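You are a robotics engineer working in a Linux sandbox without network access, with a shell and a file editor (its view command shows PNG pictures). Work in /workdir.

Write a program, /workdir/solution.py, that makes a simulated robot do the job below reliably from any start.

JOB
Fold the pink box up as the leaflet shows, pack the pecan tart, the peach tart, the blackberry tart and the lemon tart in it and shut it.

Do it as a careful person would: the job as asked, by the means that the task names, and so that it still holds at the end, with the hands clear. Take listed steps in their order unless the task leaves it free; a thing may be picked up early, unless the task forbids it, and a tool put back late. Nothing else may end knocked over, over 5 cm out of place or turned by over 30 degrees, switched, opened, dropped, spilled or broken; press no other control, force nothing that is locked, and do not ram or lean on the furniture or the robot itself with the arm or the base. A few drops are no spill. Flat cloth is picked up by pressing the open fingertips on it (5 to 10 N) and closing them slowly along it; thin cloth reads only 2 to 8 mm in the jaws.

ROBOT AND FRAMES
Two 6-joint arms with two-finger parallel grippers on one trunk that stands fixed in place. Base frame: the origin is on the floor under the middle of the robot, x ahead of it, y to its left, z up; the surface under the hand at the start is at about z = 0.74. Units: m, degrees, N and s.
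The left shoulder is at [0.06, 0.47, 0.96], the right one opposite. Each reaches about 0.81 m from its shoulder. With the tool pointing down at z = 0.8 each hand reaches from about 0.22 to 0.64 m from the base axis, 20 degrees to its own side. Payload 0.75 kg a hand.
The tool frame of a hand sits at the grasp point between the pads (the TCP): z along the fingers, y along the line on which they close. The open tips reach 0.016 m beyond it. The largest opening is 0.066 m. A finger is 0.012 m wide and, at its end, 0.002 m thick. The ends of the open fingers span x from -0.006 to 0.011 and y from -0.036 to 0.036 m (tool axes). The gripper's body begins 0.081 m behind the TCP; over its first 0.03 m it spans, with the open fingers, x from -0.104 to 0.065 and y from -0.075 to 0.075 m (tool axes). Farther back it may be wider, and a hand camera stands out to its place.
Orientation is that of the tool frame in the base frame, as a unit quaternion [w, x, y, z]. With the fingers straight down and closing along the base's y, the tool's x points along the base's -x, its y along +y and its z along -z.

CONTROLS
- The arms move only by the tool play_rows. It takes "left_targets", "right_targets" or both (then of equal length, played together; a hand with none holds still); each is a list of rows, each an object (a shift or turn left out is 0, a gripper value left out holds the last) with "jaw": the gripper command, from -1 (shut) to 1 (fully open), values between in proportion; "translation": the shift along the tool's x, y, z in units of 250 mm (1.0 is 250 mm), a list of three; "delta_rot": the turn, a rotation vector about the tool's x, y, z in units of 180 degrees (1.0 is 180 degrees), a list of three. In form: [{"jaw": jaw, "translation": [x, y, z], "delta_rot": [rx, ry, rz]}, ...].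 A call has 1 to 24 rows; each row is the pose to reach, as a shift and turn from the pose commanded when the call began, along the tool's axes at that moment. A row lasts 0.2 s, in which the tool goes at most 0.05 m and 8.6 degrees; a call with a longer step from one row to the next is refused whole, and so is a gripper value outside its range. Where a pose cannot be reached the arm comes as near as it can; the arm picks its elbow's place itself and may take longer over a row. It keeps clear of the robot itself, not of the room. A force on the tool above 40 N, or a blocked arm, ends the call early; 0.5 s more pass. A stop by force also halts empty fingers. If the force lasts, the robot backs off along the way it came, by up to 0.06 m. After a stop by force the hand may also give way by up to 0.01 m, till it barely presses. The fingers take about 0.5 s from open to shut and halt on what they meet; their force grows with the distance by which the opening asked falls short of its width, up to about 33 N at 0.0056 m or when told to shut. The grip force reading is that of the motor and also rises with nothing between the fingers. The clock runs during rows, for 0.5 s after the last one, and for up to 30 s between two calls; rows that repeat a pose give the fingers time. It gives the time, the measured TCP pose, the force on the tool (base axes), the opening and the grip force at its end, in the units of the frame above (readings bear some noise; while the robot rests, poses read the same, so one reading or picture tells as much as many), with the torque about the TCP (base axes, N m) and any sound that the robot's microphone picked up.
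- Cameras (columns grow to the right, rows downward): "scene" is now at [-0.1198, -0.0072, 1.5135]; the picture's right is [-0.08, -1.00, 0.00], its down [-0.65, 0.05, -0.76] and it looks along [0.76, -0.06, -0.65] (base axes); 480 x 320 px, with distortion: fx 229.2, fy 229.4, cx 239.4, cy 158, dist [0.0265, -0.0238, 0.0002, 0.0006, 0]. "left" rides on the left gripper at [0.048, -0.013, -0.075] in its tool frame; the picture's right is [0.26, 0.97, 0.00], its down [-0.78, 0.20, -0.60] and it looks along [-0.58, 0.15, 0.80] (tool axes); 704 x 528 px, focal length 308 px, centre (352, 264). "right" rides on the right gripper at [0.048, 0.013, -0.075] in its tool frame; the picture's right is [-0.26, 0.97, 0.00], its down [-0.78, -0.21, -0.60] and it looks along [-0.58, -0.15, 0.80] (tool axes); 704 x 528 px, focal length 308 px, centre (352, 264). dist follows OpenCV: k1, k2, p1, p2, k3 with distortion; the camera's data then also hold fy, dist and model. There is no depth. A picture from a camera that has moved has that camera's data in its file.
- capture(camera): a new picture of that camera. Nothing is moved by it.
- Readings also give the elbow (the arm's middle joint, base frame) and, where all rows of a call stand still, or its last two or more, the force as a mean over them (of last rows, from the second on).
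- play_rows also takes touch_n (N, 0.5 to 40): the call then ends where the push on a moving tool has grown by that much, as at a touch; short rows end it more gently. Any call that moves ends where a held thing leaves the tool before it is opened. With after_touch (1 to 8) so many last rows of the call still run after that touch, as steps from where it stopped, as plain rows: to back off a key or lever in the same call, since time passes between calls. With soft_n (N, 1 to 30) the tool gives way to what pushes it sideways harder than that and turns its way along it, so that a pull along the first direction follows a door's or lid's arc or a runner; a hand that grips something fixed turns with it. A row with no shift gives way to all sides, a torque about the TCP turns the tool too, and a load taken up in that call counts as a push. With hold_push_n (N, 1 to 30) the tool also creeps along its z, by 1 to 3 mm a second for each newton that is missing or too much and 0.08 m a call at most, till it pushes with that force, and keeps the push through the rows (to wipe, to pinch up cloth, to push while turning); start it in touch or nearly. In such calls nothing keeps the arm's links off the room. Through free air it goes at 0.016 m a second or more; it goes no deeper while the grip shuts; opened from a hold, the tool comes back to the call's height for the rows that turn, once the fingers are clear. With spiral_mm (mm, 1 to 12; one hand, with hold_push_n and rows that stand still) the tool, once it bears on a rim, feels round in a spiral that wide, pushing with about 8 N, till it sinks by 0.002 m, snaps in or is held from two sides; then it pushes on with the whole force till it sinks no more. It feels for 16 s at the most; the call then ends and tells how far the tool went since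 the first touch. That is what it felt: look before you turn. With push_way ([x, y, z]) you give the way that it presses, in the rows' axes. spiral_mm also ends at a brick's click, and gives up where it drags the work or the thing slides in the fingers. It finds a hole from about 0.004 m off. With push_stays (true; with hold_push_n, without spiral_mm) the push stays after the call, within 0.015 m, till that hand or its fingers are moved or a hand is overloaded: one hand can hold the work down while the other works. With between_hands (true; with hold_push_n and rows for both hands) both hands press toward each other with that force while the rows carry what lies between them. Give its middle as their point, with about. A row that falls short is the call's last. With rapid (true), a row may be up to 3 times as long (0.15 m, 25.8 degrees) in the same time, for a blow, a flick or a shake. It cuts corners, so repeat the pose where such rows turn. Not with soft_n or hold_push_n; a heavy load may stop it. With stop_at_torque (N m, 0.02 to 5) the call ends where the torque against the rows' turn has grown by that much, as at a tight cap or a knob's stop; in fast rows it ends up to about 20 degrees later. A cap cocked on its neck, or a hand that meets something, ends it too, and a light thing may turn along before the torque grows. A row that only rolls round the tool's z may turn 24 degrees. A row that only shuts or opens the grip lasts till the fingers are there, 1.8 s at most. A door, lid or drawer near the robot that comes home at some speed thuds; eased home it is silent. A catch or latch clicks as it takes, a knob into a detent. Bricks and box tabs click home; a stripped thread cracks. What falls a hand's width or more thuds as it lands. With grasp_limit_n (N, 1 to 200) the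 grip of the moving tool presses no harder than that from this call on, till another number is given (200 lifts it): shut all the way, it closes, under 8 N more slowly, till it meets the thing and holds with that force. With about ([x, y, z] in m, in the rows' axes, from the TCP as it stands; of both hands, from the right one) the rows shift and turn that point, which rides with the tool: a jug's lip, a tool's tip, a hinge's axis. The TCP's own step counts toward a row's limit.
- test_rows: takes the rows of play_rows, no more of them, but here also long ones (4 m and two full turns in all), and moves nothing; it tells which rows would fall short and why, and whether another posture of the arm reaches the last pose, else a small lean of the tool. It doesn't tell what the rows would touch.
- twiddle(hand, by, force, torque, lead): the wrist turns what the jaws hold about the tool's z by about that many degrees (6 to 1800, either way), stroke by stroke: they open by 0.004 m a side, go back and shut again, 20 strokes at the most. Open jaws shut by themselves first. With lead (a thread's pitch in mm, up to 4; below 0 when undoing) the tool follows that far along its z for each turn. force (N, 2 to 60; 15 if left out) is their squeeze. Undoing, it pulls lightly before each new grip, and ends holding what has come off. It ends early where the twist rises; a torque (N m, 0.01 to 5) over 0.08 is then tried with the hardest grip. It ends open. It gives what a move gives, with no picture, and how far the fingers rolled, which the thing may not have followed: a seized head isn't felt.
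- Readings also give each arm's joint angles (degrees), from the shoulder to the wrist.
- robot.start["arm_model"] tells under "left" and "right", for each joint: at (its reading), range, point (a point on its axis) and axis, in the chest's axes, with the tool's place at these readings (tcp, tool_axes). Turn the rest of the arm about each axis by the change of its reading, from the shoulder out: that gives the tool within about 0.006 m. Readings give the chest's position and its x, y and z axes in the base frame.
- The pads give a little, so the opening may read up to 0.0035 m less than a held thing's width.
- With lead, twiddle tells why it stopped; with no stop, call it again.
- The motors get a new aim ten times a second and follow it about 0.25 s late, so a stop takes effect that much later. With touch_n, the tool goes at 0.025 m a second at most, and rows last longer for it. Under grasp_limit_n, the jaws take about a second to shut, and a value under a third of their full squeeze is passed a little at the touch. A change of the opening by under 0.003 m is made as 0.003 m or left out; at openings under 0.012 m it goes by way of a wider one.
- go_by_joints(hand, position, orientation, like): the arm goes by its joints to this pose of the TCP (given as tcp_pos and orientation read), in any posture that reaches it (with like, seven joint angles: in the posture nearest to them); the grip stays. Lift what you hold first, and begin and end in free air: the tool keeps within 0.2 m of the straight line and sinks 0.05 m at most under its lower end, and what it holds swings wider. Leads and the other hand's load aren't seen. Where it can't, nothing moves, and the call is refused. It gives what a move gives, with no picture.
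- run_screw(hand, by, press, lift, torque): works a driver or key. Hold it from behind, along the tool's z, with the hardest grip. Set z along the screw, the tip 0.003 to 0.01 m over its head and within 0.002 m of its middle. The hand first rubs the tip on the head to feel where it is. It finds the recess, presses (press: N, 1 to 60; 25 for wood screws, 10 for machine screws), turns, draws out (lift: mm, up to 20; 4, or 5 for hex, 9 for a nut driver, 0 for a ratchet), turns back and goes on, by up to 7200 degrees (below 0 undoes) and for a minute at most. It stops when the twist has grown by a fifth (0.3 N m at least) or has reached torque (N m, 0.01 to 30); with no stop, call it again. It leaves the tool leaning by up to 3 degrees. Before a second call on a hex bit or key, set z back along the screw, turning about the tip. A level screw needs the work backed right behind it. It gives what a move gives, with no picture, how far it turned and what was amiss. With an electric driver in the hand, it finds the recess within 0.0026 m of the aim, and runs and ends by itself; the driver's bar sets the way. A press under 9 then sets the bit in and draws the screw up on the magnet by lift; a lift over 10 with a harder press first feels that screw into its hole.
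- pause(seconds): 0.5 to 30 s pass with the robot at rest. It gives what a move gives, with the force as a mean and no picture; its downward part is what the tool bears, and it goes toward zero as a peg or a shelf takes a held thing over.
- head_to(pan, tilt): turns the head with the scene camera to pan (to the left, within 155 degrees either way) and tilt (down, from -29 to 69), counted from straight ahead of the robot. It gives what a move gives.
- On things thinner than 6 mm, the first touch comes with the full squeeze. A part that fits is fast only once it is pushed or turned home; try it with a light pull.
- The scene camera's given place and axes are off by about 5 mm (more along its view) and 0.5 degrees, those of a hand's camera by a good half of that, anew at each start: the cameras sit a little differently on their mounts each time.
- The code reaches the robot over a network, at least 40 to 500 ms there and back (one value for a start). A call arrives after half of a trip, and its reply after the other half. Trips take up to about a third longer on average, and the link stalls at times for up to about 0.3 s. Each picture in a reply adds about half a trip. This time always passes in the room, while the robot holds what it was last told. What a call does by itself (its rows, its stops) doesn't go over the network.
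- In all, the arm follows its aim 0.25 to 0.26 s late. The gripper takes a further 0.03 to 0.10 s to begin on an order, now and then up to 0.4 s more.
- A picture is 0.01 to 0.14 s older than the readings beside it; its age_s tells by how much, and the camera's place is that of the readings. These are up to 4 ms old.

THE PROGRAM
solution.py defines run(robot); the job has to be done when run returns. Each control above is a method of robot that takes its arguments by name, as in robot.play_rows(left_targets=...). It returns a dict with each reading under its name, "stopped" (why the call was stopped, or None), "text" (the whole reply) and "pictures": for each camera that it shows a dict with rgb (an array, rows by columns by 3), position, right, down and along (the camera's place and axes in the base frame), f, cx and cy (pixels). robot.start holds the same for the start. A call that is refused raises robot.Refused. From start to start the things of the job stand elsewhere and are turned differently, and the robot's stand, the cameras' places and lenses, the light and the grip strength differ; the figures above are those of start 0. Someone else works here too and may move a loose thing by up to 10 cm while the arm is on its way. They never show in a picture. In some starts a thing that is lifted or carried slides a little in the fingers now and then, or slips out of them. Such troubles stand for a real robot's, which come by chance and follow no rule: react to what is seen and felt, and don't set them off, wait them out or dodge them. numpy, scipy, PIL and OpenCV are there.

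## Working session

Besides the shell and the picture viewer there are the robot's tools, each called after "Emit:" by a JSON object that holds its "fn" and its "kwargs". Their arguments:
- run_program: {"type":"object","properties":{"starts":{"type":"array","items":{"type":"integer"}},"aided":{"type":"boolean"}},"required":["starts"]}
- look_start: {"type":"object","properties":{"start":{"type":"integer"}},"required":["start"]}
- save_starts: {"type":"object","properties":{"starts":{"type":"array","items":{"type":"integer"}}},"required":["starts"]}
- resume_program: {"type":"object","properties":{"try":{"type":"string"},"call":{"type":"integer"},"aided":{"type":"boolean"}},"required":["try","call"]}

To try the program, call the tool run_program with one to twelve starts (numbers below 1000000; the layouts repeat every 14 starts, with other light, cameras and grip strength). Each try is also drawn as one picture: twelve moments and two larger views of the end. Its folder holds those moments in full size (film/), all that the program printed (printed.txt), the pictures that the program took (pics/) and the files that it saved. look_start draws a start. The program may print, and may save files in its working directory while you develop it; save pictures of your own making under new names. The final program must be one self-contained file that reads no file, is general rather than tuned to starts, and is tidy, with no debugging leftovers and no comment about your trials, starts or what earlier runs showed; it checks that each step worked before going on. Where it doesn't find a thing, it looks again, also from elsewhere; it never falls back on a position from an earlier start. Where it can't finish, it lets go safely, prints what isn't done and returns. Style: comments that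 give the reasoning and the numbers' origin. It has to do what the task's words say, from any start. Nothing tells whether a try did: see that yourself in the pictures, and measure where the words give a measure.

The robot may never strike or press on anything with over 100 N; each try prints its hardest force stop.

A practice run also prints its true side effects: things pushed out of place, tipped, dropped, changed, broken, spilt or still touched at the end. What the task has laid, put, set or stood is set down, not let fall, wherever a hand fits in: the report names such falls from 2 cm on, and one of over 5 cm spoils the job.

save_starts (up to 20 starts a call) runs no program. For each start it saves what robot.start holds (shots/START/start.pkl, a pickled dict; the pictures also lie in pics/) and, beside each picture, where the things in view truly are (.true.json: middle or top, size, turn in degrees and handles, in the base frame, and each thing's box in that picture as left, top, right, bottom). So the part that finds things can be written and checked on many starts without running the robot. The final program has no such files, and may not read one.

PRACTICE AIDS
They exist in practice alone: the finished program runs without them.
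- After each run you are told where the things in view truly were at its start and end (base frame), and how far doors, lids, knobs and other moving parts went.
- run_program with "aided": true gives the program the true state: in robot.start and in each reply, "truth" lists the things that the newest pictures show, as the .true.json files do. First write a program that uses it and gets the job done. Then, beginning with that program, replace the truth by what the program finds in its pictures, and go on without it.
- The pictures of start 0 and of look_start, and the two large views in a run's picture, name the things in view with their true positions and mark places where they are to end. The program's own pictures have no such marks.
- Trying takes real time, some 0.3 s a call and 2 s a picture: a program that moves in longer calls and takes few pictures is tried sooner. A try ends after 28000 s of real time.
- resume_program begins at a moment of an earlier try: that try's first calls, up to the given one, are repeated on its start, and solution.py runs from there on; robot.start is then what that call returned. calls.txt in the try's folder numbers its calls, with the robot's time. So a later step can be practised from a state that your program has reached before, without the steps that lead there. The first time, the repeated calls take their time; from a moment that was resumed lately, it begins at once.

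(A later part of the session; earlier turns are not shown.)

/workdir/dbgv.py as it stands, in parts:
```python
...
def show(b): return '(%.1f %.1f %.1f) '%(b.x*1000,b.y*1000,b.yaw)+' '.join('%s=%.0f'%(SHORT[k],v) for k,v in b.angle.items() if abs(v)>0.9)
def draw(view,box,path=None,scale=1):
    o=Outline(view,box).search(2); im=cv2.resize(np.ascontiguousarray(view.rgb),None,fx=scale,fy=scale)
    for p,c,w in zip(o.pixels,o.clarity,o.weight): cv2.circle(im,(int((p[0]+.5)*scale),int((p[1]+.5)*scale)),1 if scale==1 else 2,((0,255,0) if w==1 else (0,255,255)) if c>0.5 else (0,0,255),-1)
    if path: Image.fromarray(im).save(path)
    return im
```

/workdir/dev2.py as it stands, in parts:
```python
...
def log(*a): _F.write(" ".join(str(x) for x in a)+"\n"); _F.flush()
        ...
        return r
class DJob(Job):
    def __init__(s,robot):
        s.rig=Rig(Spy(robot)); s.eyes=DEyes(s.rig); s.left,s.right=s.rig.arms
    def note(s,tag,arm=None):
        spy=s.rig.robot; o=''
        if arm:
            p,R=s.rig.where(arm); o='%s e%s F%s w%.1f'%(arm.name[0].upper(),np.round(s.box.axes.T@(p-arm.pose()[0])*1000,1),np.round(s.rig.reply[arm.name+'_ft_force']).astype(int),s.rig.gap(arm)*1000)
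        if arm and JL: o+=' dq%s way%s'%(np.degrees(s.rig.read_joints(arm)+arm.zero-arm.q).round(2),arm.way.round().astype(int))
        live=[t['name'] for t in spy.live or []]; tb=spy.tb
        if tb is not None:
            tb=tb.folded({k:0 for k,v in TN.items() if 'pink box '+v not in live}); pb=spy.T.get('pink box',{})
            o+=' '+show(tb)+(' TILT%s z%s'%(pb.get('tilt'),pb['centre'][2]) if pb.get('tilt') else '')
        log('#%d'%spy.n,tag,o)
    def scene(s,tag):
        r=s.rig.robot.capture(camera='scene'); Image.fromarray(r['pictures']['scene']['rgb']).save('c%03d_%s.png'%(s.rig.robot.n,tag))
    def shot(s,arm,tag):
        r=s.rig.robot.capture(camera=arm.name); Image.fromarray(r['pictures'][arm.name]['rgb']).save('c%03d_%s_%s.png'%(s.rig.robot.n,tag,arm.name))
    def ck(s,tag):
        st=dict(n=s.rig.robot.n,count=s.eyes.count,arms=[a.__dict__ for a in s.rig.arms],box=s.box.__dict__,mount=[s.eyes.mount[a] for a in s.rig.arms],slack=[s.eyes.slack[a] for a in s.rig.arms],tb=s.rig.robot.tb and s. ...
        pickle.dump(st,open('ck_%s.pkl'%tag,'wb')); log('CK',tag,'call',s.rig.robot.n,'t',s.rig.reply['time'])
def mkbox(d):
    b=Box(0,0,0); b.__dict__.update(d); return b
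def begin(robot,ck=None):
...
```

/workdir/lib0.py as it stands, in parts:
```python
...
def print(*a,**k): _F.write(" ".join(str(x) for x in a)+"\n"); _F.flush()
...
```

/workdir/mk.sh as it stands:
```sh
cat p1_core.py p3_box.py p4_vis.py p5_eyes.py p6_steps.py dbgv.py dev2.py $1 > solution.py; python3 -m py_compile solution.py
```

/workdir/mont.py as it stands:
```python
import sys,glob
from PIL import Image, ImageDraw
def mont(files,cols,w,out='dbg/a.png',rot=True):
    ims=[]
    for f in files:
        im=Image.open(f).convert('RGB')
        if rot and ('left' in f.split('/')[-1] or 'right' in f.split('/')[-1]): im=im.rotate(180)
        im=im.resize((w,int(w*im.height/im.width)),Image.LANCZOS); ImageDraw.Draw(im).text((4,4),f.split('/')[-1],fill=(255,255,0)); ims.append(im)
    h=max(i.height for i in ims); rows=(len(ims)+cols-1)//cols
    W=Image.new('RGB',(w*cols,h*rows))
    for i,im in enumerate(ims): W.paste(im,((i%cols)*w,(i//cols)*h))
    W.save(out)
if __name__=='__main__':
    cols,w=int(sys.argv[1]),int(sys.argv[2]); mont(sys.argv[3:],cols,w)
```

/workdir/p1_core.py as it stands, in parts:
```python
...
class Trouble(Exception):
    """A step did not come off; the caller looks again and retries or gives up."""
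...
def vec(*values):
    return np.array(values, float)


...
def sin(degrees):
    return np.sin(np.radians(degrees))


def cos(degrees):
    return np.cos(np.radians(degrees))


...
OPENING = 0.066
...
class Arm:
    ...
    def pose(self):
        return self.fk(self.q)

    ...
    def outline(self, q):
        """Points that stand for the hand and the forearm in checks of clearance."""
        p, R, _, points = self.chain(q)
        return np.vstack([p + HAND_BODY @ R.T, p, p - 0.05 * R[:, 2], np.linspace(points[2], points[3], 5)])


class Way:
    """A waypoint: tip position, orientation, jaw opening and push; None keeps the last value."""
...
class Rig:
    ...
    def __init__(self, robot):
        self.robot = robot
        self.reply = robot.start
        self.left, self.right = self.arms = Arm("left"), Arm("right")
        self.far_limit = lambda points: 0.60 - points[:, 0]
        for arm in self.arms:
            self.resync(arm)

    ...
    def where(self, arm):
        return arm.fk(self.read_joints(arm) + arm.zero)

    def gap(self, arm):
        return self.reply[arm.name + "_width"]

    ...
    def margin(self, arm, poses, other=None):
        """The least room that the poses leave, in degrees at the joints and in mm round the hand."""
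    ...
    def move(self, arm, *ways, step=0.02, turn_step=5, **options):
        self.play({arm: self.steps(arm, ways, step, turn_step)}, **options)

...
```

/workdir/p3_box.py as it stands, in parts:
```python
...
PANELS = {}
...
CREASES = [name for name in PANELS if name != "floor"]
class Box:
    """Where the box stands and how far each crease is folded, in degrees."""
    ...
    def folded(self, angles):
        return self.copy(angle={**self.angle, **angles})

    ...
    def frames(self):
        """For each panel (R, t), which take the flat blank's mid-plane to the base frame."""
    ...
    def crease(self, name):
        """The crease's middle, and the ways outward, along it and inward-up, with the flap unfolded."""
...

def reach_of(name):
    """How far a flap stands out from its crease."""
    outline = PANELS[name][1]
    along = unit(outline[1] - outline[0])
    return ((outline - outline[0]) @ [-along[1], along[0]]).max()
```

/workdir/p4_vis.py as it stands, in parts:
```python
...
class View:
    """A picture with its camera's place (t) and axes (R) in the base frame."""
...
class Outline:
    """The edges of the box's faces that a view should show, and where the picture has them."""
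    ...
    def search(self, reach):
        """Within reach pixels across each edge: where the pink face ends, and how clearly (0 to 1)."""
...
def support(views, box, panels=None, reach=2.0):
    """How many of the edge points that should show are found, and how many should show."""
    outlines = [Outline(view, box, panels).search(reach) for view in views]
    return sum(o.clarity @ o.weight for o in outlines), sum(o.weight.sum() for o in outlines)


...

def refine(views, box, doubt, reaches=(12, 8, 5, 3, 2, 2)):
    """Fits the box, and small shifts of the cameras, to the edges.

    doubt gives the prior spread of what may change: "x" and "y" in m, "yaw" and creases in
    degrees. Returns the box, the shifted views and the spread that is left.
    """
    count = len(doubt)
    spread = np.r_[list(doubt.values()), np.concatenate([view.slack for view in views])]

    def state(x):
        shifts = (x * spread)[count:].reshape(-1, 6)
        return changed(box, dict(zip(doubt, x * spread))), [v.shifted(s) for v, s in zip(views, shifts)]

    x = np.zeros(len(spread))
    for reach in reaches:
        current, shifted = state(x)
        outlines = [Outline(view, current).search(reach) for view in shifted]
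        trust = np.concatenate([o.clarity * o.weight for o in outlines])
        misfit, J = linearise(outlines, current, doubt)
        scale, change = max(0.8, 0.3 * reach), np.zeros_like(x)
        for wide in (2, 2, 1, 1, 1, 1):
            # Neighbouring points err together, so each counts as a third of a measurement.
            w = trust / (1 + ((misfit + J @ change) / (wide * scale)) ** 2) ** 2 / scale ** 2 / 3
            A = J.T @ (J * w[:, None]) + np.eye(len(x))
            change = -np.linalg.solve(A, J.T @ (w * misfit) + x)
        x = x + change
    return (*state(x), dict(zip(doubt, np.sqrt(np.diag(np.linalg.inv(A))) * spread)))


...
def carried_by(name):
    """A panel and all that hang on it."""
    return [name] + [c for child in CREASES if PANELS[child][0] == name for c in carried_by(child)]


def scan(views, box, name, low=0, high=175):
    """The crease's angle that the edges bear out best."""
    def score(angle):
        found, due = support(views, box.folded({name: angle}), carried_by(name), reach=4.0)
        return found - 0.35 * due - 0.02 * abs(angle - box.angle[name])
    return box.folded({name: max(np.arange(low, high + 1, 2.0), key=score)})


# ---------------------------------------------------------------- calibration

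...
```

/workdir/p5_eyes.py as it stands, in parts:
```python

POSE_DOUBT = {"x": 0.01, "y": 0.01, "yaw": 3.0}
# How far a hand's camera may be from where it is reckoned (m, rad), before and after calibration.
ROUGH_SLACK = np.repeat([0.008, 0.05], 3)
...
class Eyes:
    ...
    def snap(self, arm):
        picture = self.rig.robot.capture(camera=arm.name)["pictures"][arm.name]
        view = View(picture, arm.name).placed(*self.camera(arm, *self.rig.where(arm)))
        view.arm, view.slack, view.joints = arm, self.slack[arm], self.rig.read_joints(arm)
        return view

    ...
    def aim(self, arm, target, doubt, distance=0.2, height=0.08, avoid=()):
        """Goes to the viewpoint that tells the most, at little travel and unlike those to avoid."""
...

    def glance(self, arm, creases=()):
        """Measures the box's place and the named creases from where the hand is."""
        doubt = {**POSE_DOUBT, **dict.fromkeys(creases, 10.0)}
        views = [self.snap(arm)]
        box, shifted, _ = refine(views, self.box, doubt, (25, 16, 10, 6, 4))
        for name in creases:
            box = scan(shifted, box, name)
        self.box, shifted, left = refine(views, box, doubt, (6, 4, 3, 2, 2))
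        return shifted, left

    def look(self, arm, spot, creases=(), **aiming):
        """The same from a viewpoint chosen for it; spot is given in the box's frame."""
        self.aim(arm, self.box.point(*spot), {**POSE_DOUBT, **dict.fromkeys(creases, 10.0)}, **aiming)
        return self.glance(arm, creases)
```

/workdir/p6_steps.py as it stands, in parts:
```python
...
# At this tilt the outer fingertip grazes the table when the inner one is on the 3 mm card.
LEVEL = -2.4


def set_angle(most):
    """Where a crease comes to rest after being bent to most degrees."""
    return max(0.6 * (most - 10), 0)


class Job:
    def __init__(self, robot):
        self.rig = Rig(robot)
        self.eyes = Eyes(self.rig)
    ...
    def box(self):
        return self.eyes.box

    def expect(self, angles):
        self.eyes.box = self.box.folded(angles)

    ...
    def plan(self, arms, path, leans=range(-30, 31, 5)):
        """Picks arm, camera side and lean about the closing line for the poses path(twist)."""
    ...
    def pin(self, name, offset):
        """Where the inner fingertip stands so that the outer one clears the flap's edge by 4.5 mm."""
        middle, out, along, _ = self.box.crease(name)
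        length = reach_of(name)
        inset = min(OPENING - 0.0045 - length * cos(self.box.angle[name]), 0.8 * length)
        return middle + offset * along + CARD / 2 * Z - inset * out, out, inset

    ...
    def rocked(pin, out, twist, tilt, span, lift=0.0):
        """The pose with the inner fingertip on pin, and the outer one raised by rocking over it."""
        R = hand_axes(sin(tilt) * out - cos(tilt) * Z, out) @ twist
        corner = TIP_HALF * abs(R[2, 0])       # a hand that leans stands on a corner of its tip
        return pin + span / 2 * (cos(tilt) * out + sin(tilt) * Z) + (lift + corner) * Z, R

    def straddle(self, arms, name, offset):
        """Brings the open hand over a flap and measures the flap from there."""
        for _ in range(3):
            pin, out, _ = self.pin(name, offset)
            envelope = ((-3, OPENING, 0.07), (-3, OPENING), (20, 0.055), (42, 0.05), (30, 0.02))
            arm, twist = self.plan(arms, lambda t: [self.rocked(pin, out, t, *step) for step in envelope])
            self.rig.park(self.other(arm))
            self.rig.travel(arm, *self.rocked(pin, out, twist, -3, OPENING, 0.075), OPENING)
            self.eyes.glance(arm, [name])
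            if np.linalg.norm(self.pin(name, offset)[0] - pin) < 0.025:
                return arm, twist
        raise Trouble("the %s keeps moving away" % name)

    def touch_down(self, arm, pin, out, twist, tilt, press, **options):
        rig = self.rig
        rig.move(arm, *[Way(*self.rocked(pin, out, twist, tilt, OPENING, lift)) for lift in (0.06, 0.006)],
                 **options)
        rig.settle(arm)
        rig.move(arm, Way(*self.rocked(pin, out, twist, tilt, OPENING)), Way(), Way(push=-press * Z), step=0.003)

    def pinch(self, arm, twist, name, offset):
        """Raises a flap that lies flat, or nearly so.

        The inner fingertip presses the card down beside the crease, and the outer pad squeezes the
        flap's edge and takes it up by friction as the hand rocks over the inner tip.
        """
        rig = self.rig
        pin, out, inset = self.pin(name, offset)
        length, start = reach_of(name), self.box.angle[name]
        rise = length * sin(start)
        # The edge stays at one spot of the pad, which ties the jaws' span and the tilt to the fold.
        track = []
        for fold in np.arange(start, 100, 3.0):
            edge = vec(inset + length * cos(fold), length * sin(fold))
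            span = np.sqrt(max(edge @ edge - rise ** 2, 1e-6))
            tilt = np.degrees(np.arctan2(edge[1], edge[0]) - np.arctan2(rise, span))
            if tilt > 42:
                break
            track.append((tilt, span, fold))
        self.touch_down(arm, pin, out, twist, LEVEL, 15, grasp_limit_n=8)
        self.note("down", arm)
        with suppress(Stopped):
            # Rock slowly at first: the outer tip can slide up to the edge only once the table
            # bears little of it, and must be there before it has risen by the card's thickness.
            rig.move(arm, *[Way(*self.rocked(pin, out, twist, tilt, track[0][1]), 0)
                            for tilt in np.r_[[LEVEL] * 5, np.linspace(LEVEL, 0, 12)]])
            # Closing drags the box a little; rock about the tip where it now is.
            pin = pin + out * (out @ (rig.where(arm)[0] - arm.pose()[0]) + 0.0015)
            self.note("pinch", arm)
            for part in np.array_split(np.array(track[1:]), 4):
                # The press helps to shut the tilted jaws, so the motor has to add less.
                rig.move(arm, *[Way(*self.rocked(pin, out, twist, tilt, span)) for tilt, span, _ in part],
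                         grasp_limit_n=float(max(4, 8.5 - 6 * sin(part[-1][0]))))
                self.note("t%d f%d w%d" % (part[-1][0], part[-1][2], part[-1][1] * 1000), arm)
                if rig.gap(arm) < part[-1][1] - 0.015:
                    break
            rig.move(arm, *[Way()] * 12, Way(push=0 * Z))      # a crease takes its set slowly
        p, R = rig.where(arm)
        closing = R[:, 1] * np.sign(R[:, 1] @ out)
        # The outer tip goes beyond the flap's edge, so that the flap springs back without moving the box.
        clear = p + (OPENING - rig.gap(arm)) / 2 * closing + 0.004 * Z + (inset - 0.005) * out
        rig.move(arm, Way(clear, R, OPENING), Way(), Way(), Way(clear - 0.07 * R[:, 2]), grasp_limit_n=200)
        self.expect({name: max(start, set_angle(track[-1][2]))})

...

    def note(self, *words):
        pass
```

```bash
cd /workdir
cat L.py; cat > t5.py <<'E'
exec(open('L.py').read())
import glob,time,sys
def load(f):
    d=pickle.load(open(f,'rb'))
    v=View(dict(rgb=d['rgb'],f=d['focal'][0],fy=d['focal'][1],cx=d['centre'][0],cy=d['centre'][1],position=d['t'],right=d['R'][:,0],down=d['R'][:,1],along=d['R'][:,2]),d['hand']); v.slack=d['slack']
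    return v,mkbox(d['exp']),mkbox(d['truth']),d
if __name__=='__main__':
  for f in sorted(glob.glob('runs/029*/v*.pkl')+glob.glob('runs/032*/v*.pkl')+glob.glob('runs/034*/v*.pkl')):
    v,e,t,d=load(f); t0=time.process_time()
    b,sh,left=measure([v],e,['wing-'])
    print(f[5:],show(b),'sup %d/%d'%support(sh,b),'sd%.1f'%left['wing-'],'|',show(t)[:40],'%.1fs'%(time.process_time()-t0))
E
python3 - <<'E'
s=open('/workdir/p4_vis.py').read()
s=s.replace("def refine(views, box, doubt, reaches=(12, 8, 5, 3, 2, 2)):","def refine(views, box, doubt, reaches=(12, 8, 5, 3, 2, 2), panels=None):").replace("outlines = [Outline(view, current).search(reach) for view in shifted]","outlines = [Outline(view, current, panels).search(reach) for view in shifted]")
old=s[s.index("def scan("):s.index("# ---------------------------------------------------------------- calibration")]
new='''def merit(views, box, panels=None, reach=2.0):
    """Edges found count for a guess, and edges missed count half as much against it."""
    found, due = support(views, box, panels, reach)
    return found - 0.35 * due


def scan(views, box, name):
    """The crease's angles that the edges bear out best."""
    angles = np.arange(0, 170, 3.0)
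    score = np.array([merit(views, box.folded({name: a}), carried_by(name), 5.0) for a in angles])
    peaks = [k for k in np.argsort(-score) if score[k] >= score[max(k - 2, 0):k + 3].max()]
    return angles[peaks[:2]]


POSE_DOUBT = {"x": 0.01, "y": 0.01, "yaw": 3.0}


def measure(views, box, creases):
    """Fits the box's place and the named creases, which may be far from what was expected."""
    loose = [panel for name in creases for panel in carried_by(name)]
    doubt = {**POSE_DOUBT, **dict.fromkeys(creases, 10.0)}
    fits = [refine(views, box, doubt, (25, 16, 10, 6, 4, 3, 2, 2))]
    placed, shifted, _ = refine(views, box, POSE_DOUBT, (35, 25, 16, 10, 6, 4),
                                [panel for panel in PANELS if panel not in loose])
    fits.append(refine(views, placed, doubt, (8, 5, 3, 2, 2)))
    for name in creases:
        best = max(fits, key=lambda fit: merit(fit[1], fit[0]))[0]
        start = placed.folded(best.angle)
        fits += [refine(views, start.folded({name: angle}), doubt, (8, 5, 3, 2, 2))
                 for angle in scan(shifted, start, name)]
    return max(fits, key=lambda fit: merit(fit[1], fit[0]))


'''
s=s.replace(old,new); open('/workdir/p4_vis.py','w').write(s)
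s=open('/workdir/p5_eyes.py').read()
s=s.replace('POSE_DOUBT = {"x": 0.01, "y": 0.01, "yaw": 3.0}\n','')
old=s[s.index("        doubt = {**POSE_DOUBT, **dict.fromkeys(creases, 10.0)}\n        views"):s.index("        return shifted, left")]
s=s.replace(old,"        self.box, shifted, left = measure([self.snap(arm)], self.box, creases)\n")
open('/workdir/p5_eyes.py','w').write(s)
E
python3 t5.py
```

```text
exec(''.join(open('/workdir/'+f).read() for f in('p1_core.py','p3_box.py','p4_vis.py','dbgv.py')))Traceback (most recent call last):
  File "/workdir/t5.py", line 9, in <module>
    v,e,t,d=load(f); t0=time.process_time()
            ~~~~^^^
  File "/workdir/t5.py", line 6, in load
    return v,mkbox(d['exp']),mkbox(d['truth']),d
             ^^^^^
NameError: name 'mkbox' is not defined
```

```bash
cd /workdir; echo "def mkbox(d):
    b=Box(0,0,0); b.__dict__.update(d); return b" >> dbgv.py; python3 t5.py
```

```text
029_start8/v015.pkl (479.9 56.3 1.9) S-=71 W-=-3 sup 78/81 sd2.0 | (482.0 53.0 2.0) S-=70 0.2s
029_start8/v016.pkl (475.5 60.6 4.2) S-=71 sup 98/103 sd1.7 | (478.0 57.0 4.0) S-=70 0.2s
029_start8/v017.pkl (474.2 68.3 7.7) S-=71 W-=87 sup 15/37 sd10.0 | (465.0 64.0 8.0) S-=69 0.2s
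029_start8/v018.pkl (469.4 66.4 8.5) S-=71 sup 80/80 sd1.7 | (470.0 63.0 8.0) S-=69 0.2s
029_start8/v019.pkl (466.5 68.7 9.7) S-=71 sup 69/69 sd2.0 | (467.0 65.0 10.0) S-=69 0.2s
029_start8/v020.pkl (461.2 70.1 11.2) S-=71 sup 73/73 sd2.0 | (462.0 66.0 11.0) S-=69 0.2s
029_start8/v021.pkl (454.4 72.4 12.9) S-=71 sup 75/75 sd2.1 | (455.0 69.0 13.0) S-=69 0.2s
032_start8/v015.pkl (479.4 56.4 1.8) S-=71 W-=-3 sup 96/102 sd1.7 | (482.0 53.0 2.0) S-=70 0.2s
032_start8/v016.pkl (470.8 62.1 5.0) S-=71 W-=-1 sup 110/114 sd1.5 | (473.0 58.0 5.0) S-=70 0.2s
032_start8/v017.pkl (472.3 62.0 5.1) S-=71 W-=-1 sup 65/65 sd2.3 | (473.0 58.0 5.0) S-=70 0.2s
032_start8/v018.pkl (463.5 66.2 7.6) S-=71 sup 80/80 sd1.8 | (465.0 63.0 8.0) S-=70 0.2s
032_start8/v019.pkl (468.8 67.0 8.1) S-=71 sup 74/75 sd2.0 | (469.0 64.0 8.0) S-=69 0.2s
032_start8/v020.pkl (466.9 68.5 8.8) S-=71 W-=1 sup 69/69 sd2.1 | (467.0 64.0 9.0) S-=69 W-=3 0.2s
032_start8/v021.pkl (462.7 70.1 9.9) S-=71 W-=2 sup 68/70 sd2.1 | (464.0 66.0 10.0) S-=69 W-=4 0.2s
032_start8/v022.pkl (466.9 71.3 10.1) S-=71 W-=23 sup 65/66 sd1.7 | (466.0 67.0 10.0) S-=69 W-=26 FL=1 0.2s
032_start8/v023.pkl (468.5 67.3 11.2) S-=71 W-=56 sup 69/70 sd0.8 | (469.0 64.0 11.0) S-=69 W-=57 FL=1 0.2s
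032_start8/v024.pkl (480.8 69.4 9.8) S-=71 W-=64 sup 55/61 sd0.7 | (480.0 65.0 9.0) S-=69 W-=66 FL=1 0.2s
034_start8/v025.pkl (492.6 69.4 8.2) S-=71 W-=64 sup 55/62 sd0.7 | (491.0 66.0 8.0) S-=68 W+=1 W-=66 FL=1 0.2s
034_start8/v026.pkl (493.8 71.5 8.2) S-=68 W+=1 W-=91 FL=1 sup 36/38 sd10.0 | (495.0 68.0 8.0) S-=68 W+=1 W-=91 FL=1 0.2s
```

```bash
cd /workdir; python3 - <<'E'
s=open('p6_steps.py').read()
a=s.index("    def pinch(self"); b=s.index("    def note(self")
new='''    def pinch(self, arm, twist, name, offset):
        """Raises a flap that lies flat, or nearly so.

        The inner fingertip presses the card down beside the crease, and the outer pad squeezes the
        flap's edge and takes it up by friction as the hand rocks over the inner tip.
        """
        rig = self.rig
        pin, out, inset = self.pin(name, offset)
        length, rise = np.linalg.norm(self.box.edge(name)), self.box.edge(name)[1]
        # The edge stays at one spot of the pad, which ties the jaws' span and the tilt to the fold.
        track = []
        for fold in np.arange(np.degrees(np.arcsin(rise / length)), 100, 3.0):
            edge = vec(inset + length * cos(fold), length * sin(fold))
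            span = np.sqrt(max(edge @ edge - rise ** 2, 1e-6))
            tilt = np.degrees(np.arctan2(edge[1], edge[0]) - np.arctan2(rise, span))
            if tilt > 42:
                break
            track.append((tilt, span, fold))
        self.touch_down(arm, pin, out, twist, LEVEL, 18, grasp_limit_n=10)
        reached = 0
        with suppress(Stopped):
            # Rock slowly at first: the outer tip can slide up to the edge only once the table
            # bears little of it, and must be there before it has risen by the card's thickness.
            rig.move(arm, *[Way(*self.rocked(pin, out, twist, tilt, track[0][1]), 0)
                            for tilt in np.r_[[LEVEL] * 5, np.linspace(LEVEL, 0, 12)]])
            # Closing drags the box a little; rock about the tip where it now is.
            pin = pin + out * (out @ (rig.where(arm)[0] - arm.pose()[0]) + 0.0015)
            self.note("pinch", arm)
            for part in np.array_split(np.array(track[1:]), 4):
                # The press helps to shut the tilted jaws, so the motor has to add less.
                rig.move(arm, *[Way(*self.rocked(pin, out, twist, tilt, span)) for tilt, span, _ in part],
                         grasp_limit_n=float(max(4, 11 - 11 * sin(part[-1][0]))))
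                self.note("t%d f%d w%d" % (part[-1][0], part[-1][2], part[-1][1] * 1000), arm)
                if rig.gap(arm) < part[-1][1] - 0.012:         # the edge has slid on the pad
                    break
                reached = part[-1][2]
            # A crease takes its set slowly. The jaws stay as they are meanwhile.
            rig.move(arm, *[Way(width=max(rig.gap(arm) - 0.001, 0.001))] * (8 if reached > 30 else 1), Way(push=0 * Z))
        p, R = rig.where(arm)
        closing = R[:, 1] * np.sign(R[:, 1] @ out)
        # The outer tip goes beyond the flap's edge, so that the flap springs back without moving the box.
        clear = p + (OPENING - rig.gap(arm)) / 2 * closing + 0.004 * Z + (inset - 0.005) * out
        rig.move(arm, Way(clear, R, OPENING), Way(), Way(), Way(clear - 0.07 * R[:, 2]), grasp_limit_n=200)
        self.expect({name: max(self.box.angle[name], set_angle(reached))})

    def rake(self, arm, twist, name, offset, most):
        """Bends a raised flap over to most degrees, or as far toward that as the jaws' span allows.

        The inner fingertip pins the card, and the outer one goes over the crease on an arc: high
        enough for a good lever, and well below the flap's edge.
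        """
        rig = self.rig
        pin, out, inset = self.pin(name, offset)
        length = reach_of(name)
        ways = []
        for fold in np.r_[np.arange(30, most, 8.0), most] - 3:     # the card's thickness adds 3 degrees
            radius = min(length - 0.014, np.sqrt(OPENING ** 2 - (inset * sin(fold)) ** 2) - inset * cos(fold),
                         inset * sin(RAKE_TILT) / max(sin(fold - RAKE_TILT), 0.1))
            tip = vec(inset + radius * cos(fold), radius * sin(fold))
            tilt, span = np.degrees(np.arctan2(tip[1], tip[0])), min(np.linalg.norm(tip), OPENING)
            # The flap's edge must stay 2 mm short of the inner pad.
            if inset * cos(tilt) + length * cos(fold + 3 - tilt) < 0.002:
                break
            ways.append(Way(*self.rocked(pin, out, twist, tilt, span), span))
            reached = fold + 3
        self.touch_down(arm, pin, out, twist, 0, 12)
        rig.move(arm, *ways, *[Way()] * 10, step=0.005)
        self.note("most %d inset %d" % (reached, inset * 1000), arm)
        rig.move(arm, *ways[::-1], Way(*self.rocked(pin, out, twist, 0, OPENING), OPENING), Way(push=0 * Z),
                 Way(*self.rocked(pin, out, twist, 0, OPENING, 0.07)), step=0.01)
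        self.expect({name: max(self.box.angle[name], set_angle(reached))})

    def stand_up(self, arms, name, goal, offsets):
        """Creases a flap that lies on the table until it stays within 5 degrees of goal."""
        extra = 0
        for attempt in range(10):
            offset = offsets[attempt % len(offsets)]
            arm, twist = self.straddle(arms, name, offset)
            before = self.box.angle[name]
            if before < 42:
                self.pinch(arm, twist, name, offset)
                continue
            self.rake(arm, twist, name, offset, min(bend_for(goal) + extra, 168))
            self.eyes.look(arm, [name])
            if self.box.angle[name] > goal - 5:
                return
            if before > 65:
                extra += (goal - self.box.angle[name]) / 0.6
        raise Trouble("the %s doesn't stay up" % name)

'''
s=s[:a]+new+s[b:]
s=s.replace('''        length = reach_of(name)
        inset = min(OPENING - 0.0045 - length * cos(self.box.angle[name]), 0.8 * length)
''','''        inset = min(OPENING - 0.0045 - self.box.edge(name)[0], 0.04)
''')
s=s.replace('''def set_angle(most):
    """Where a crease comes to rest after being bent to most degrees."""
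    return max(0.6 * (most - 10), 0)
''','''def set_angle(most):
    """Where a crease comes to rest after being bent to most degrees."""
    return max(0.6 * (most - 10), 0)


def bend_for(rest):
    return rest / 0.6 + 10
''').replace("LEVEL = -2.4\n","LEVEL = -2.4\nRAKE_TILT = 45                                 # at 53 degrees the gripper's rail would touch the table\n")
s=s.replace("(20, 0.055), (42, 0.05), (30, 0.02))","(20, 0.055), (42, 0.05), (45, 0.02))")
open('p6_steps.py','w').write(s)
s=open('p3_box.py').read()
s=s.replace('''

def reach_of(name):''','''
    def edge(self, name):
        """How far out from its crease, and how high over it, a flap ends."""
        angle, end = 0, np.zeros(2)
        for panel in (name, "inner wall") if name == "wall top" else (name,):
            angle += self.angle[panel]
            end += reach_of(panel) * vec(cos(angle), sin(angle))
        return end

    def middle(self, name):
        R, t = self.frames()[name]
        return t + R @ np.r_[PANELS[name][1].mean(0), 0]


def reach_of(name):''').replace("return ((outline - outline[0]) @ [-along[1], along[0]]).max()","return ((outline - outline[0]) @ [-along[1], along[0]]).max() - 0.003 * (name == \"inner wall\")").replace('"""How far a flap stands out from its crease."""','"""How far a flap stands out from its crease, not counting tabs."""')
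open('p3_box.py','w').write(s)
s=open('p5_eyes.py').read()
a=s.index("    def glance(")
s=s[:a]+'''    def glance(self, arm, creases=()):
        """Measures the box's place and the named creases from where the hand is; tells whether it could."""
        box, self.views, self.doubt = measure([self.snap(arm)], self.box, creases)
        found, due = support(self.views, box)
        if found > max(25, 0.62 * due):
            self.box = box
        return self.box is box

    def look(self, arm, creases=(), **aiming):
        """The same from a viewpoint chosen for it, and from others if that one won't do."""
        target = np.mean([self.box.middle(name) for name in ("floor", *creases, *creases)], axis=0)
        tried = []
        for distance in (0.2, 0.2, 0.28, 0.28):
            self.aim(arm, target, {**POSE_DOUBT, **dict.fromkeys(creases, 10.0)}, distance, avoid=tried, **aiming)
            if self.glance(arm, creases):
                return
            tried.append(arm.q)
        raise Trouble("the box is not as it should be")
'''
open('p5_eyes.py','w').write(s)
s=open('p6_steps.py').read()
s=s.replace('''            self.eyes.glance(arm, [name])
            if np.linalg.norm(self.pin(name, offset)[0] - pin) < 0.025:
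''','''            creases = carried_by(name) if name == "wall top" else [name]
            if not self.eyes.glance(arm, creases):
                self.eyes.look(arm, creases)
            elif np.linalg.norm(self.pin(name, offset)[0] - pin) < 0.025:
''').replace("for _ in range(3):\n            pin, out, _ = self.pin","for _ in range(4):\n            pin, out, _ = self.pin")
open('p6_steps.py','w').write(s)
s=open('dev2.py').read()
a=s.index("        if r: "); b=s.index("class DJob")
s=s[:a]+'''        draw(s.views[-1],s.box,'v%03d_%s.png'%(s.count,arm.name))
        log('LOOK%d'%s.count,'' if r else 'FAILED',show(s.box.folded({k:0 for k in CREASES if k not in creases})),'sup %d/%d'%support(s.views,s.box),'sd',' '.join('%.1f'%v for k,v in s.doubt.items() if k in CREASES),'| true',show(spy.tb.folded({k:0 for k in CREASES if k not in creases})) if spy.tb else '')
        return r
'''+s[b:]
open('dev2.py','w').write(s)
E
cat > e1.py <<'E'
def main(robot):
    j,_=begin(robot,'023_start8/ck_cal.pkl'); rig,eyes=j.rig,j.eyes; L,R=rig.arms
    j.stand_up([L,R],'side+',88,[0.04]); j.ck('s1')
    j.stand_up([L,R],'side-',88,[0.0]); j.ck('s2')
    for k in range(1):
        arm,tw=j.straddle([R],'wall top',0); j.pinch(arm,tw,'wall top',0); eyes.look(arm,['wall top','inner wall'])
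    j.ck('wt')
E
sh mk.sh e1.py; grep CK runs/023_start8/log.txt
```

```text
CK cal call 22 t 42.0
CK side-p call 68 t 128.9
CK side- call 84 t 165.5
```

Emit:
{"fn": "resume_program", "kwargs": {"try": "023_start8", "call": 22, "aided": true}}

```text
start 8: the program ran to its end; ended at 42 s after 0 calls; force stops 0; side effects: none; picture: runs/035_start8/film.png
truly, at the start (base frame, m): pink box middle [0.445, 0.049, 0.741], turned 1.0 degrees; pecan tart middle [0.453, -0.267, 0.755], turned -179.0 degrees; pink box inside top [0.445, 0.051, 0.743], turned 1.0 degrees; peach tart middle [0.371, -0.269, 0.755], turned -142.0 degrees; blackberry tart middle [0.455, -0.357, 0.755], turned -105.0 degrees; lemon tart middle [0.373, -0.359, 0.755], turned -68.0 degrees; small baking sheet middle [0.413, -0.313, 0.744], turned -179.0 degrees; pink box left side middle [0.343, 0.048, 0.741], turned to -0.0 degrees (shut 90.0, open 0.0); pink box left front ear middle [0.344, -0.059, 0.741], turned to -0.0 degrees (shut 90.0, open 0.0); pink box left back ear middle [0.342, 0.155, 0.741], turned to 0.0 degrees (shut 90.0, open 0.0); pink box front wall middle [0.446, -0.058, 0.741], turned to -0.0 degrees (shut 90.0, open 0.0); pink box wall top middle [0.446, -0.087, 0.741], turned to -0.0 degrees (shut 90.0, open 0.0); pink box inner wall middle [0.446, -0.115, 0.741], turned to 0.0 degrees (shut 90.0, open 0.0); pink box back wall middle [0.444, 0.157, 0.741], turned to -0.0 degrees (shut 90.0, open 0.0); pink box left lid wing middle [0.351, 0.261, 0.741], turned to 0.0 degrees (shut 90.0, open 0.0); pink box right side middle [0.547, 0.05, 0.741], turned to -0.0 degrees (shut 90.0, open 0.0)
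truly, at the end (base frame, m): pink box middle [0.445, 0.049, 0.741], turned 1.0 degrees; pecan tart middle [0.453, -0.267, 0.755], turned -179.0 degrees; pink box inside top [0.445, 0.051, 0.743], turned 1.0 degrees; peach tart middle [0.371, -0.269, 0.755], turned -142.0 degrees; blackberry tart middle [0.455, -0.357, 0.755], turned -105.0 degrees; lemon tart middle [0.373, -0.359, 0.755], turned -68.0 degrees; pink box front wall middle [0.446, -0.058, 0.741], turned to -0.0 degrees (shut 90.0, open 0.0); pink box wall top middle [0.446, -0.087, 0.741], turned to -0.0 degrees (shut 90.0, open 0.0); pink box left front ear middle [0.344, -0.059, 0.741], turned to -0.0 degrees (shut 90.0, open 0.0); pink box left side middle [0.343, 0.048, 0.741], turned to -0.0 degrees (shut 90.0, open 0.0); pink box inner wall middle [0.446, -0.115, 0.741], turned to 0.0 degrees (shut 90.0, open 0.0); pink box right front ear middle [0.548, -0.057, 0.741], turned to -0.0 degrees (shut 90.0, open 0.0); pink box right side middle [0.547, 0.05, 0.741], turned to -0.0 degrees (shut 90.0, open 0.0); pink box back wall middle [0.444, 0.157, 0.741], turned to -0.0 degrees (shut 90.0, open 0.0); pink box left back ear middle [0.342, 0.155, 0.741], turned to 0.0 degrees (shut 90.0, open 0.0); pink box right back ear middle [0.546, 0.157, 0.741], turned to 0.0 degrees (shut 90.0, open 0.0)
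truly, parts that move: pink box left side turns from 90 (shut) to 0 (open) degrees: -0 at the start, -0 to -0 on the way, -0 at the end; pink box left front ear turns from 90 (shut) to 0 (open) degrees: -0 at the start, -0 to -0 on the way, -0 at the end; pink box left back ear turns from 90 (shut) to 0 (open) degrees: 0 at the start, 0 to 0 on the way, 0 at the end; pink box front wall turns from 90 (shut) to 0 (open) degrees: -0 at the start, -0 to -0 on the way, -0 at the end; pink box wall top turns from 90 (shut) to 0 (open) degrees: -0 at the start, -0 to -0 on the way, -0 at the end; pink box inner wall turns from 90 (shut) to 0 (open) degrees: 0 at the start, 0 to 0 on the way, 0 at the end; pink box back wall turns from 90 (shut) to 0 (open) degrees: -0 at the start, -0 to -0 on the way, -0 at the end; pink box left lid wing turns from 90 (shut) to 0 (open) degrees: 0 at the start, 0 to 0 on the way, 0 at the end
```

```bash
cd /workdir; cut -c1-150 runs/035_start8/log.txt | grep -Ev " t(9|1.|2.|3[0-5]) " | head -60
```

```text
Traceback (most recent call last):
  File "solution.py", line 1158, in run
    try: main(robot)
         ~~~~^^^^^^^
  File "solution.py", line 1162, in main
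    j.stand_up([L,R],'side+',88,[0.04]); j.ck('s1')
    ~~~~~~~~~~^^^^^^^^^^^^^^^^^^^^^^^^^
  File "solution.py", line 1062, in stand_up
    arm, twist = self.straddle(arms, name, offset)
                 ~~~~~~~~~~~~~^^^^^^^^^^^^^^^^^^^^
  File "solution.py", line 968, in straddle
    arm, twist = self.plan(arms, lambda t: [self.rocked(pin, out, t, *step) for step in envelope])
                 ~~~~~~~~~^^^^^^^^^^^^^^^^^^^^^^^^^^^^^^^^^^^^^^^^^^^^^^^^^^^^^^^^^^^^^^^^^^^^^^^^
  File "solution.py", line 948, in plan
    return self.rig.choose(options)
           ~~~~~~~~~~~~~~~^^^^^^^^^
  File "solution.py", line 264, in choose
    raise Trouble("no way to reach the work")
<run_path>.Trouble: no way to reach the work
```

```bash
cd /workdir; python3 - <<'E'
import json,glob
names=set()
for s in range(14):
    seen={}
    for f in glob.glob('shots/%d/pics/*.true.json'%s):
        d=json.load(open(f))
        for t in (d if isinstance(d,list) else d.get('things',d)): seen[t['name']]=t
    for n,t in seen.items():
        if not n.startswith('pink box') and 'tart' not in n: print(s,n,t.get('centre'),t.get('size'),t.get('yaw'),t.get('tilt'))
E
python3 mont.py 4 480 $(for i in 0 1 2 3 4 5 6 7 8 9 10 11 12 13; do ls shots/$i/pics/*scene.png; done)
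```

```text
0 small baking sheet [0.421, -0.307, 0.744] [0.17, 0.19, 0.009] 66.0 0
2 small baking sheet [0.405, -0.31, 0.744] [0.17, 0.19, 0.009] -2.0 0
3 small baking sheet [0.558, -0.274, 0.744] [0.17, 0.19, 0.009] -88.0 0
4 small baking sheet [0.537, -0.304, 0.744] [0.17, 0.19, 0.009] 166.0 0
5 small baking sheet [0.459, -0.32, 0.744] [0.17, 0.19, 0.009] 41.0 0
6 small baking sheet [0.391, -0.33, 0.744] [0.17, 0.19, 0.009] 104.0 0
7 small baking sheet [0.392, -0.302, 0.744] [0.17, 0.19, 0.009] -8.0 0
8 small baking sheet [0.413, -0.313, 0.744] [0.17, 0.19, 0.009] -179.0 0
9 small baking sheet [0.438, -0.291, 0.744] [0.17, 0.19, 0.009] -99.0 0
10 small baking sheet [0.485, -0.293, 0.744] [0.17, 0.19, 0.009] -151.0 0
11 small baking sheet [0.536, -0.29, 0.744] [0.17, 0.19, 0.009] 49.0 0
12 small baking sheet [0.569, -0.313, 0.744] [0.17, 0.19, 0.009] -116.0 0
13 small baking sheet [0.441, -0.282, 0.744] [0.17, 0.19, 0.009] -139.0 0
```

View /workdir/dbg/a.png

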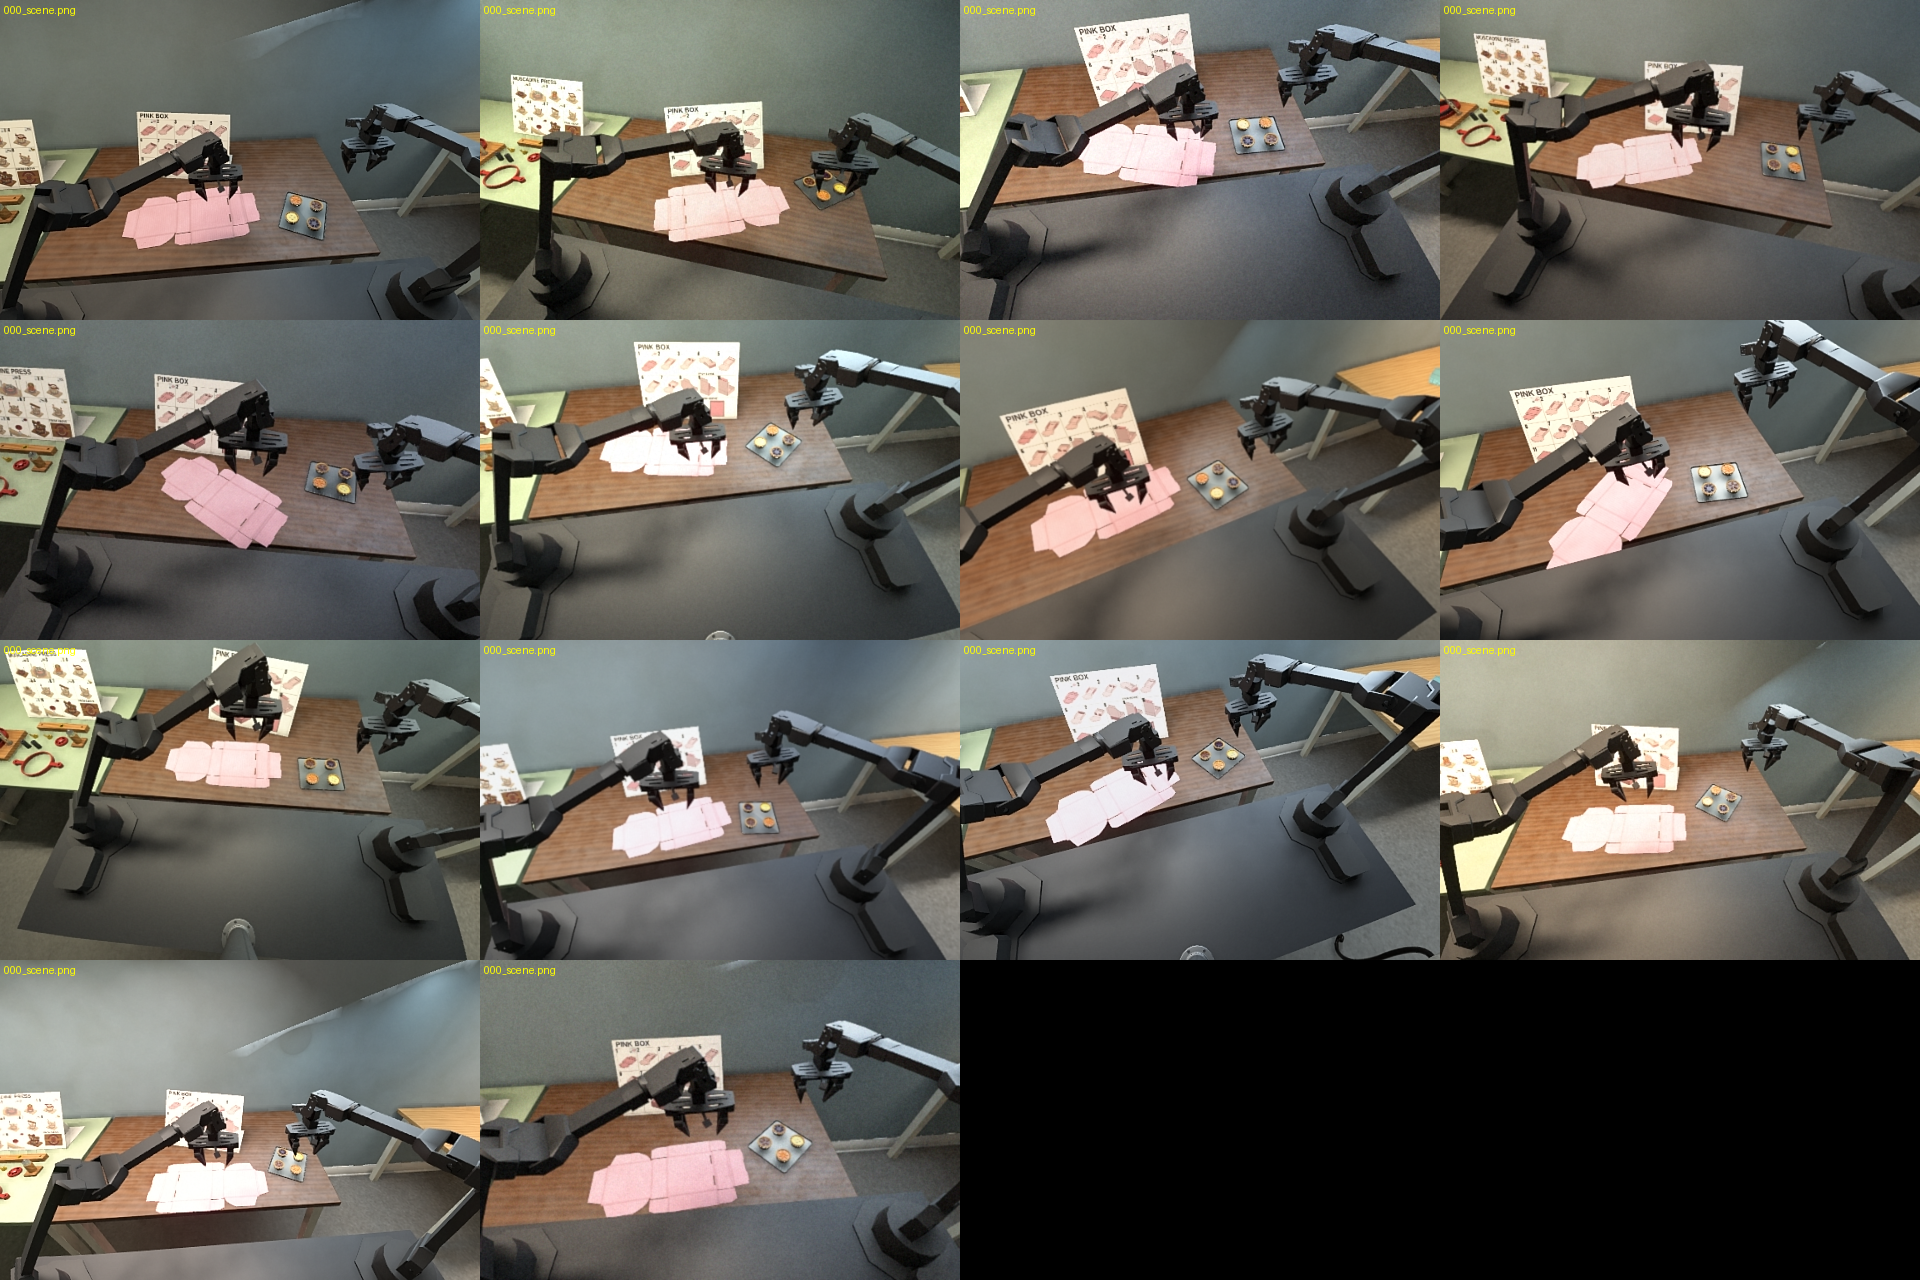

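```bash
cd /workdir; sed -i 's/self.far_limit = lambda points: 0.60/self.far_limit = lambda points: 0.66/' p1_core.py; sh mk.sh e1.py; cat > t6.py <<'E'
exec(''.join(open('/workdir/'+f).read() for f in('p1_core.py','p3_box.py','p4_vis.py','p5_eyes.py','p6_steps.py','dbgv.py')))
st=pickle.load(open('runs/023_start8/ck_cal.pkl','rb'))
class R0: start=st['start']
j=Job(R0)
for a,d in zip(j.rig.arms,st['arms']): a.__dict__.update(d)
envelope = ((-3, OPENING, 0.07), (-3, OPENING), (20, 0.055), (42, 0.05), (45, 0.02))
for x,y in((.445,.049),(.43,.03),(.42,.05),(.41,.03)):
  j.eyes.box=Box(x,y,0)
  for name,offs in (('side+',(-.04,0,.04,.06)),('side-',(-.04,0,.04)),('wall top',(0,)),('wing+',(0,.04)),('wing-',(0,.04)),('flap',(0,))):
    o=[]
    for off in offs:
        pin,out,_=j.pin(name,off)
        try:
            path=lambda t:[j.rocked(pin,out,t,*s) for s in envelope]
            arm,tw=j.plan(j.rig.arms,path); o.append('%.2f:%s lean%d m%.0f'%(off,arm.name[0],np.degrees(np.arccos(tw[2,2]))+.5,j.rig.margin(arm,path(tw))))
        except Trouble: o.append('%.2f:--'%off)
    print(x,y,name,o)
E
python3 t6.py
```

```text
0.445 0.049 side+ ['-0.04:l lean15 m2', '0.00:--', '0.04:--', '0.06:--']
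0.445 0.049 side- ['-0.04:l lean30 m3', '0.00:l lean30 m9', '0.04:l lean25 m11']
0.445 0.049 wall top ['0.00:--']
0.445 0.049 wing+ ['0.00:l lean0 m11', '0.04:l lean0 m14']
0.445 0.049 wing- ['0.00:l lean0 m14', '0.04:l lean0 m17']
0.445 0.049 flap ['0.00:l lean0 m20']
0.43 0.03 side+ ['-0.04:l lean15 m3', '0.00:--', '0.04:--', '0.06:--']
0.43 0.03 side- ['-0.04:r lean30 m6', '0.00:l lean30 m9', '0.04:l lean25 m10']
0.43 0.03 wall top ['0.00:r lean30 m4']
0.43 0.03 wing+ ['0.00:l lean0 m13', '0.04:l lean0 m16']
0.43 0.03 wing- ['0.00:l lean0 m15', '0.04:l lean0 m18']
0.43 0.03 flap ['0.00:l lean0 m20']
0.42 0.05 side+ ['-0.04:l lean10 m6', '0.00:l lean20 m3', '0.04:--', '0.06:--']
0.42 0.05 side- ['-0.04:l lean30 m8', '0.00:l lean25 m10', '0.04:l lean20 m12']
0.42 0.05 wall top ['0.00:r lean30 m1']
0.42 0.05 wing+ ['0.00:l lean0 m13', '0.04:l lean0 m15']
0.42 0.05 wing- ['0.00:l lean0 m18', '0.04:l lean0 m16']
0.42 0.05 flap ['0.00:l lean0 m23']
0.41 0.03 side+ ['-0.04:l lean15 m8', '0.00:l lean20 m3', '0.04:r lean25 m1', '0.06:r lean20 m3']
0.41 0.03 side- ['-0.04:l lean30 m7', '0.00:l lean25 m10', '0.04:l lean20 m12']
0.41 0.03 wall top ['0.00:r lean30 m7']
0.41 0.03 wing+ ['0.00:l lean0 m14', '0.04:l lean0 m17']
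0.41 0.03 wing- ['0.00:l lean0 m18', '0.04:l lean0 m17']
0.41 0.03 flap ['0.00:l lean0 m22']
```

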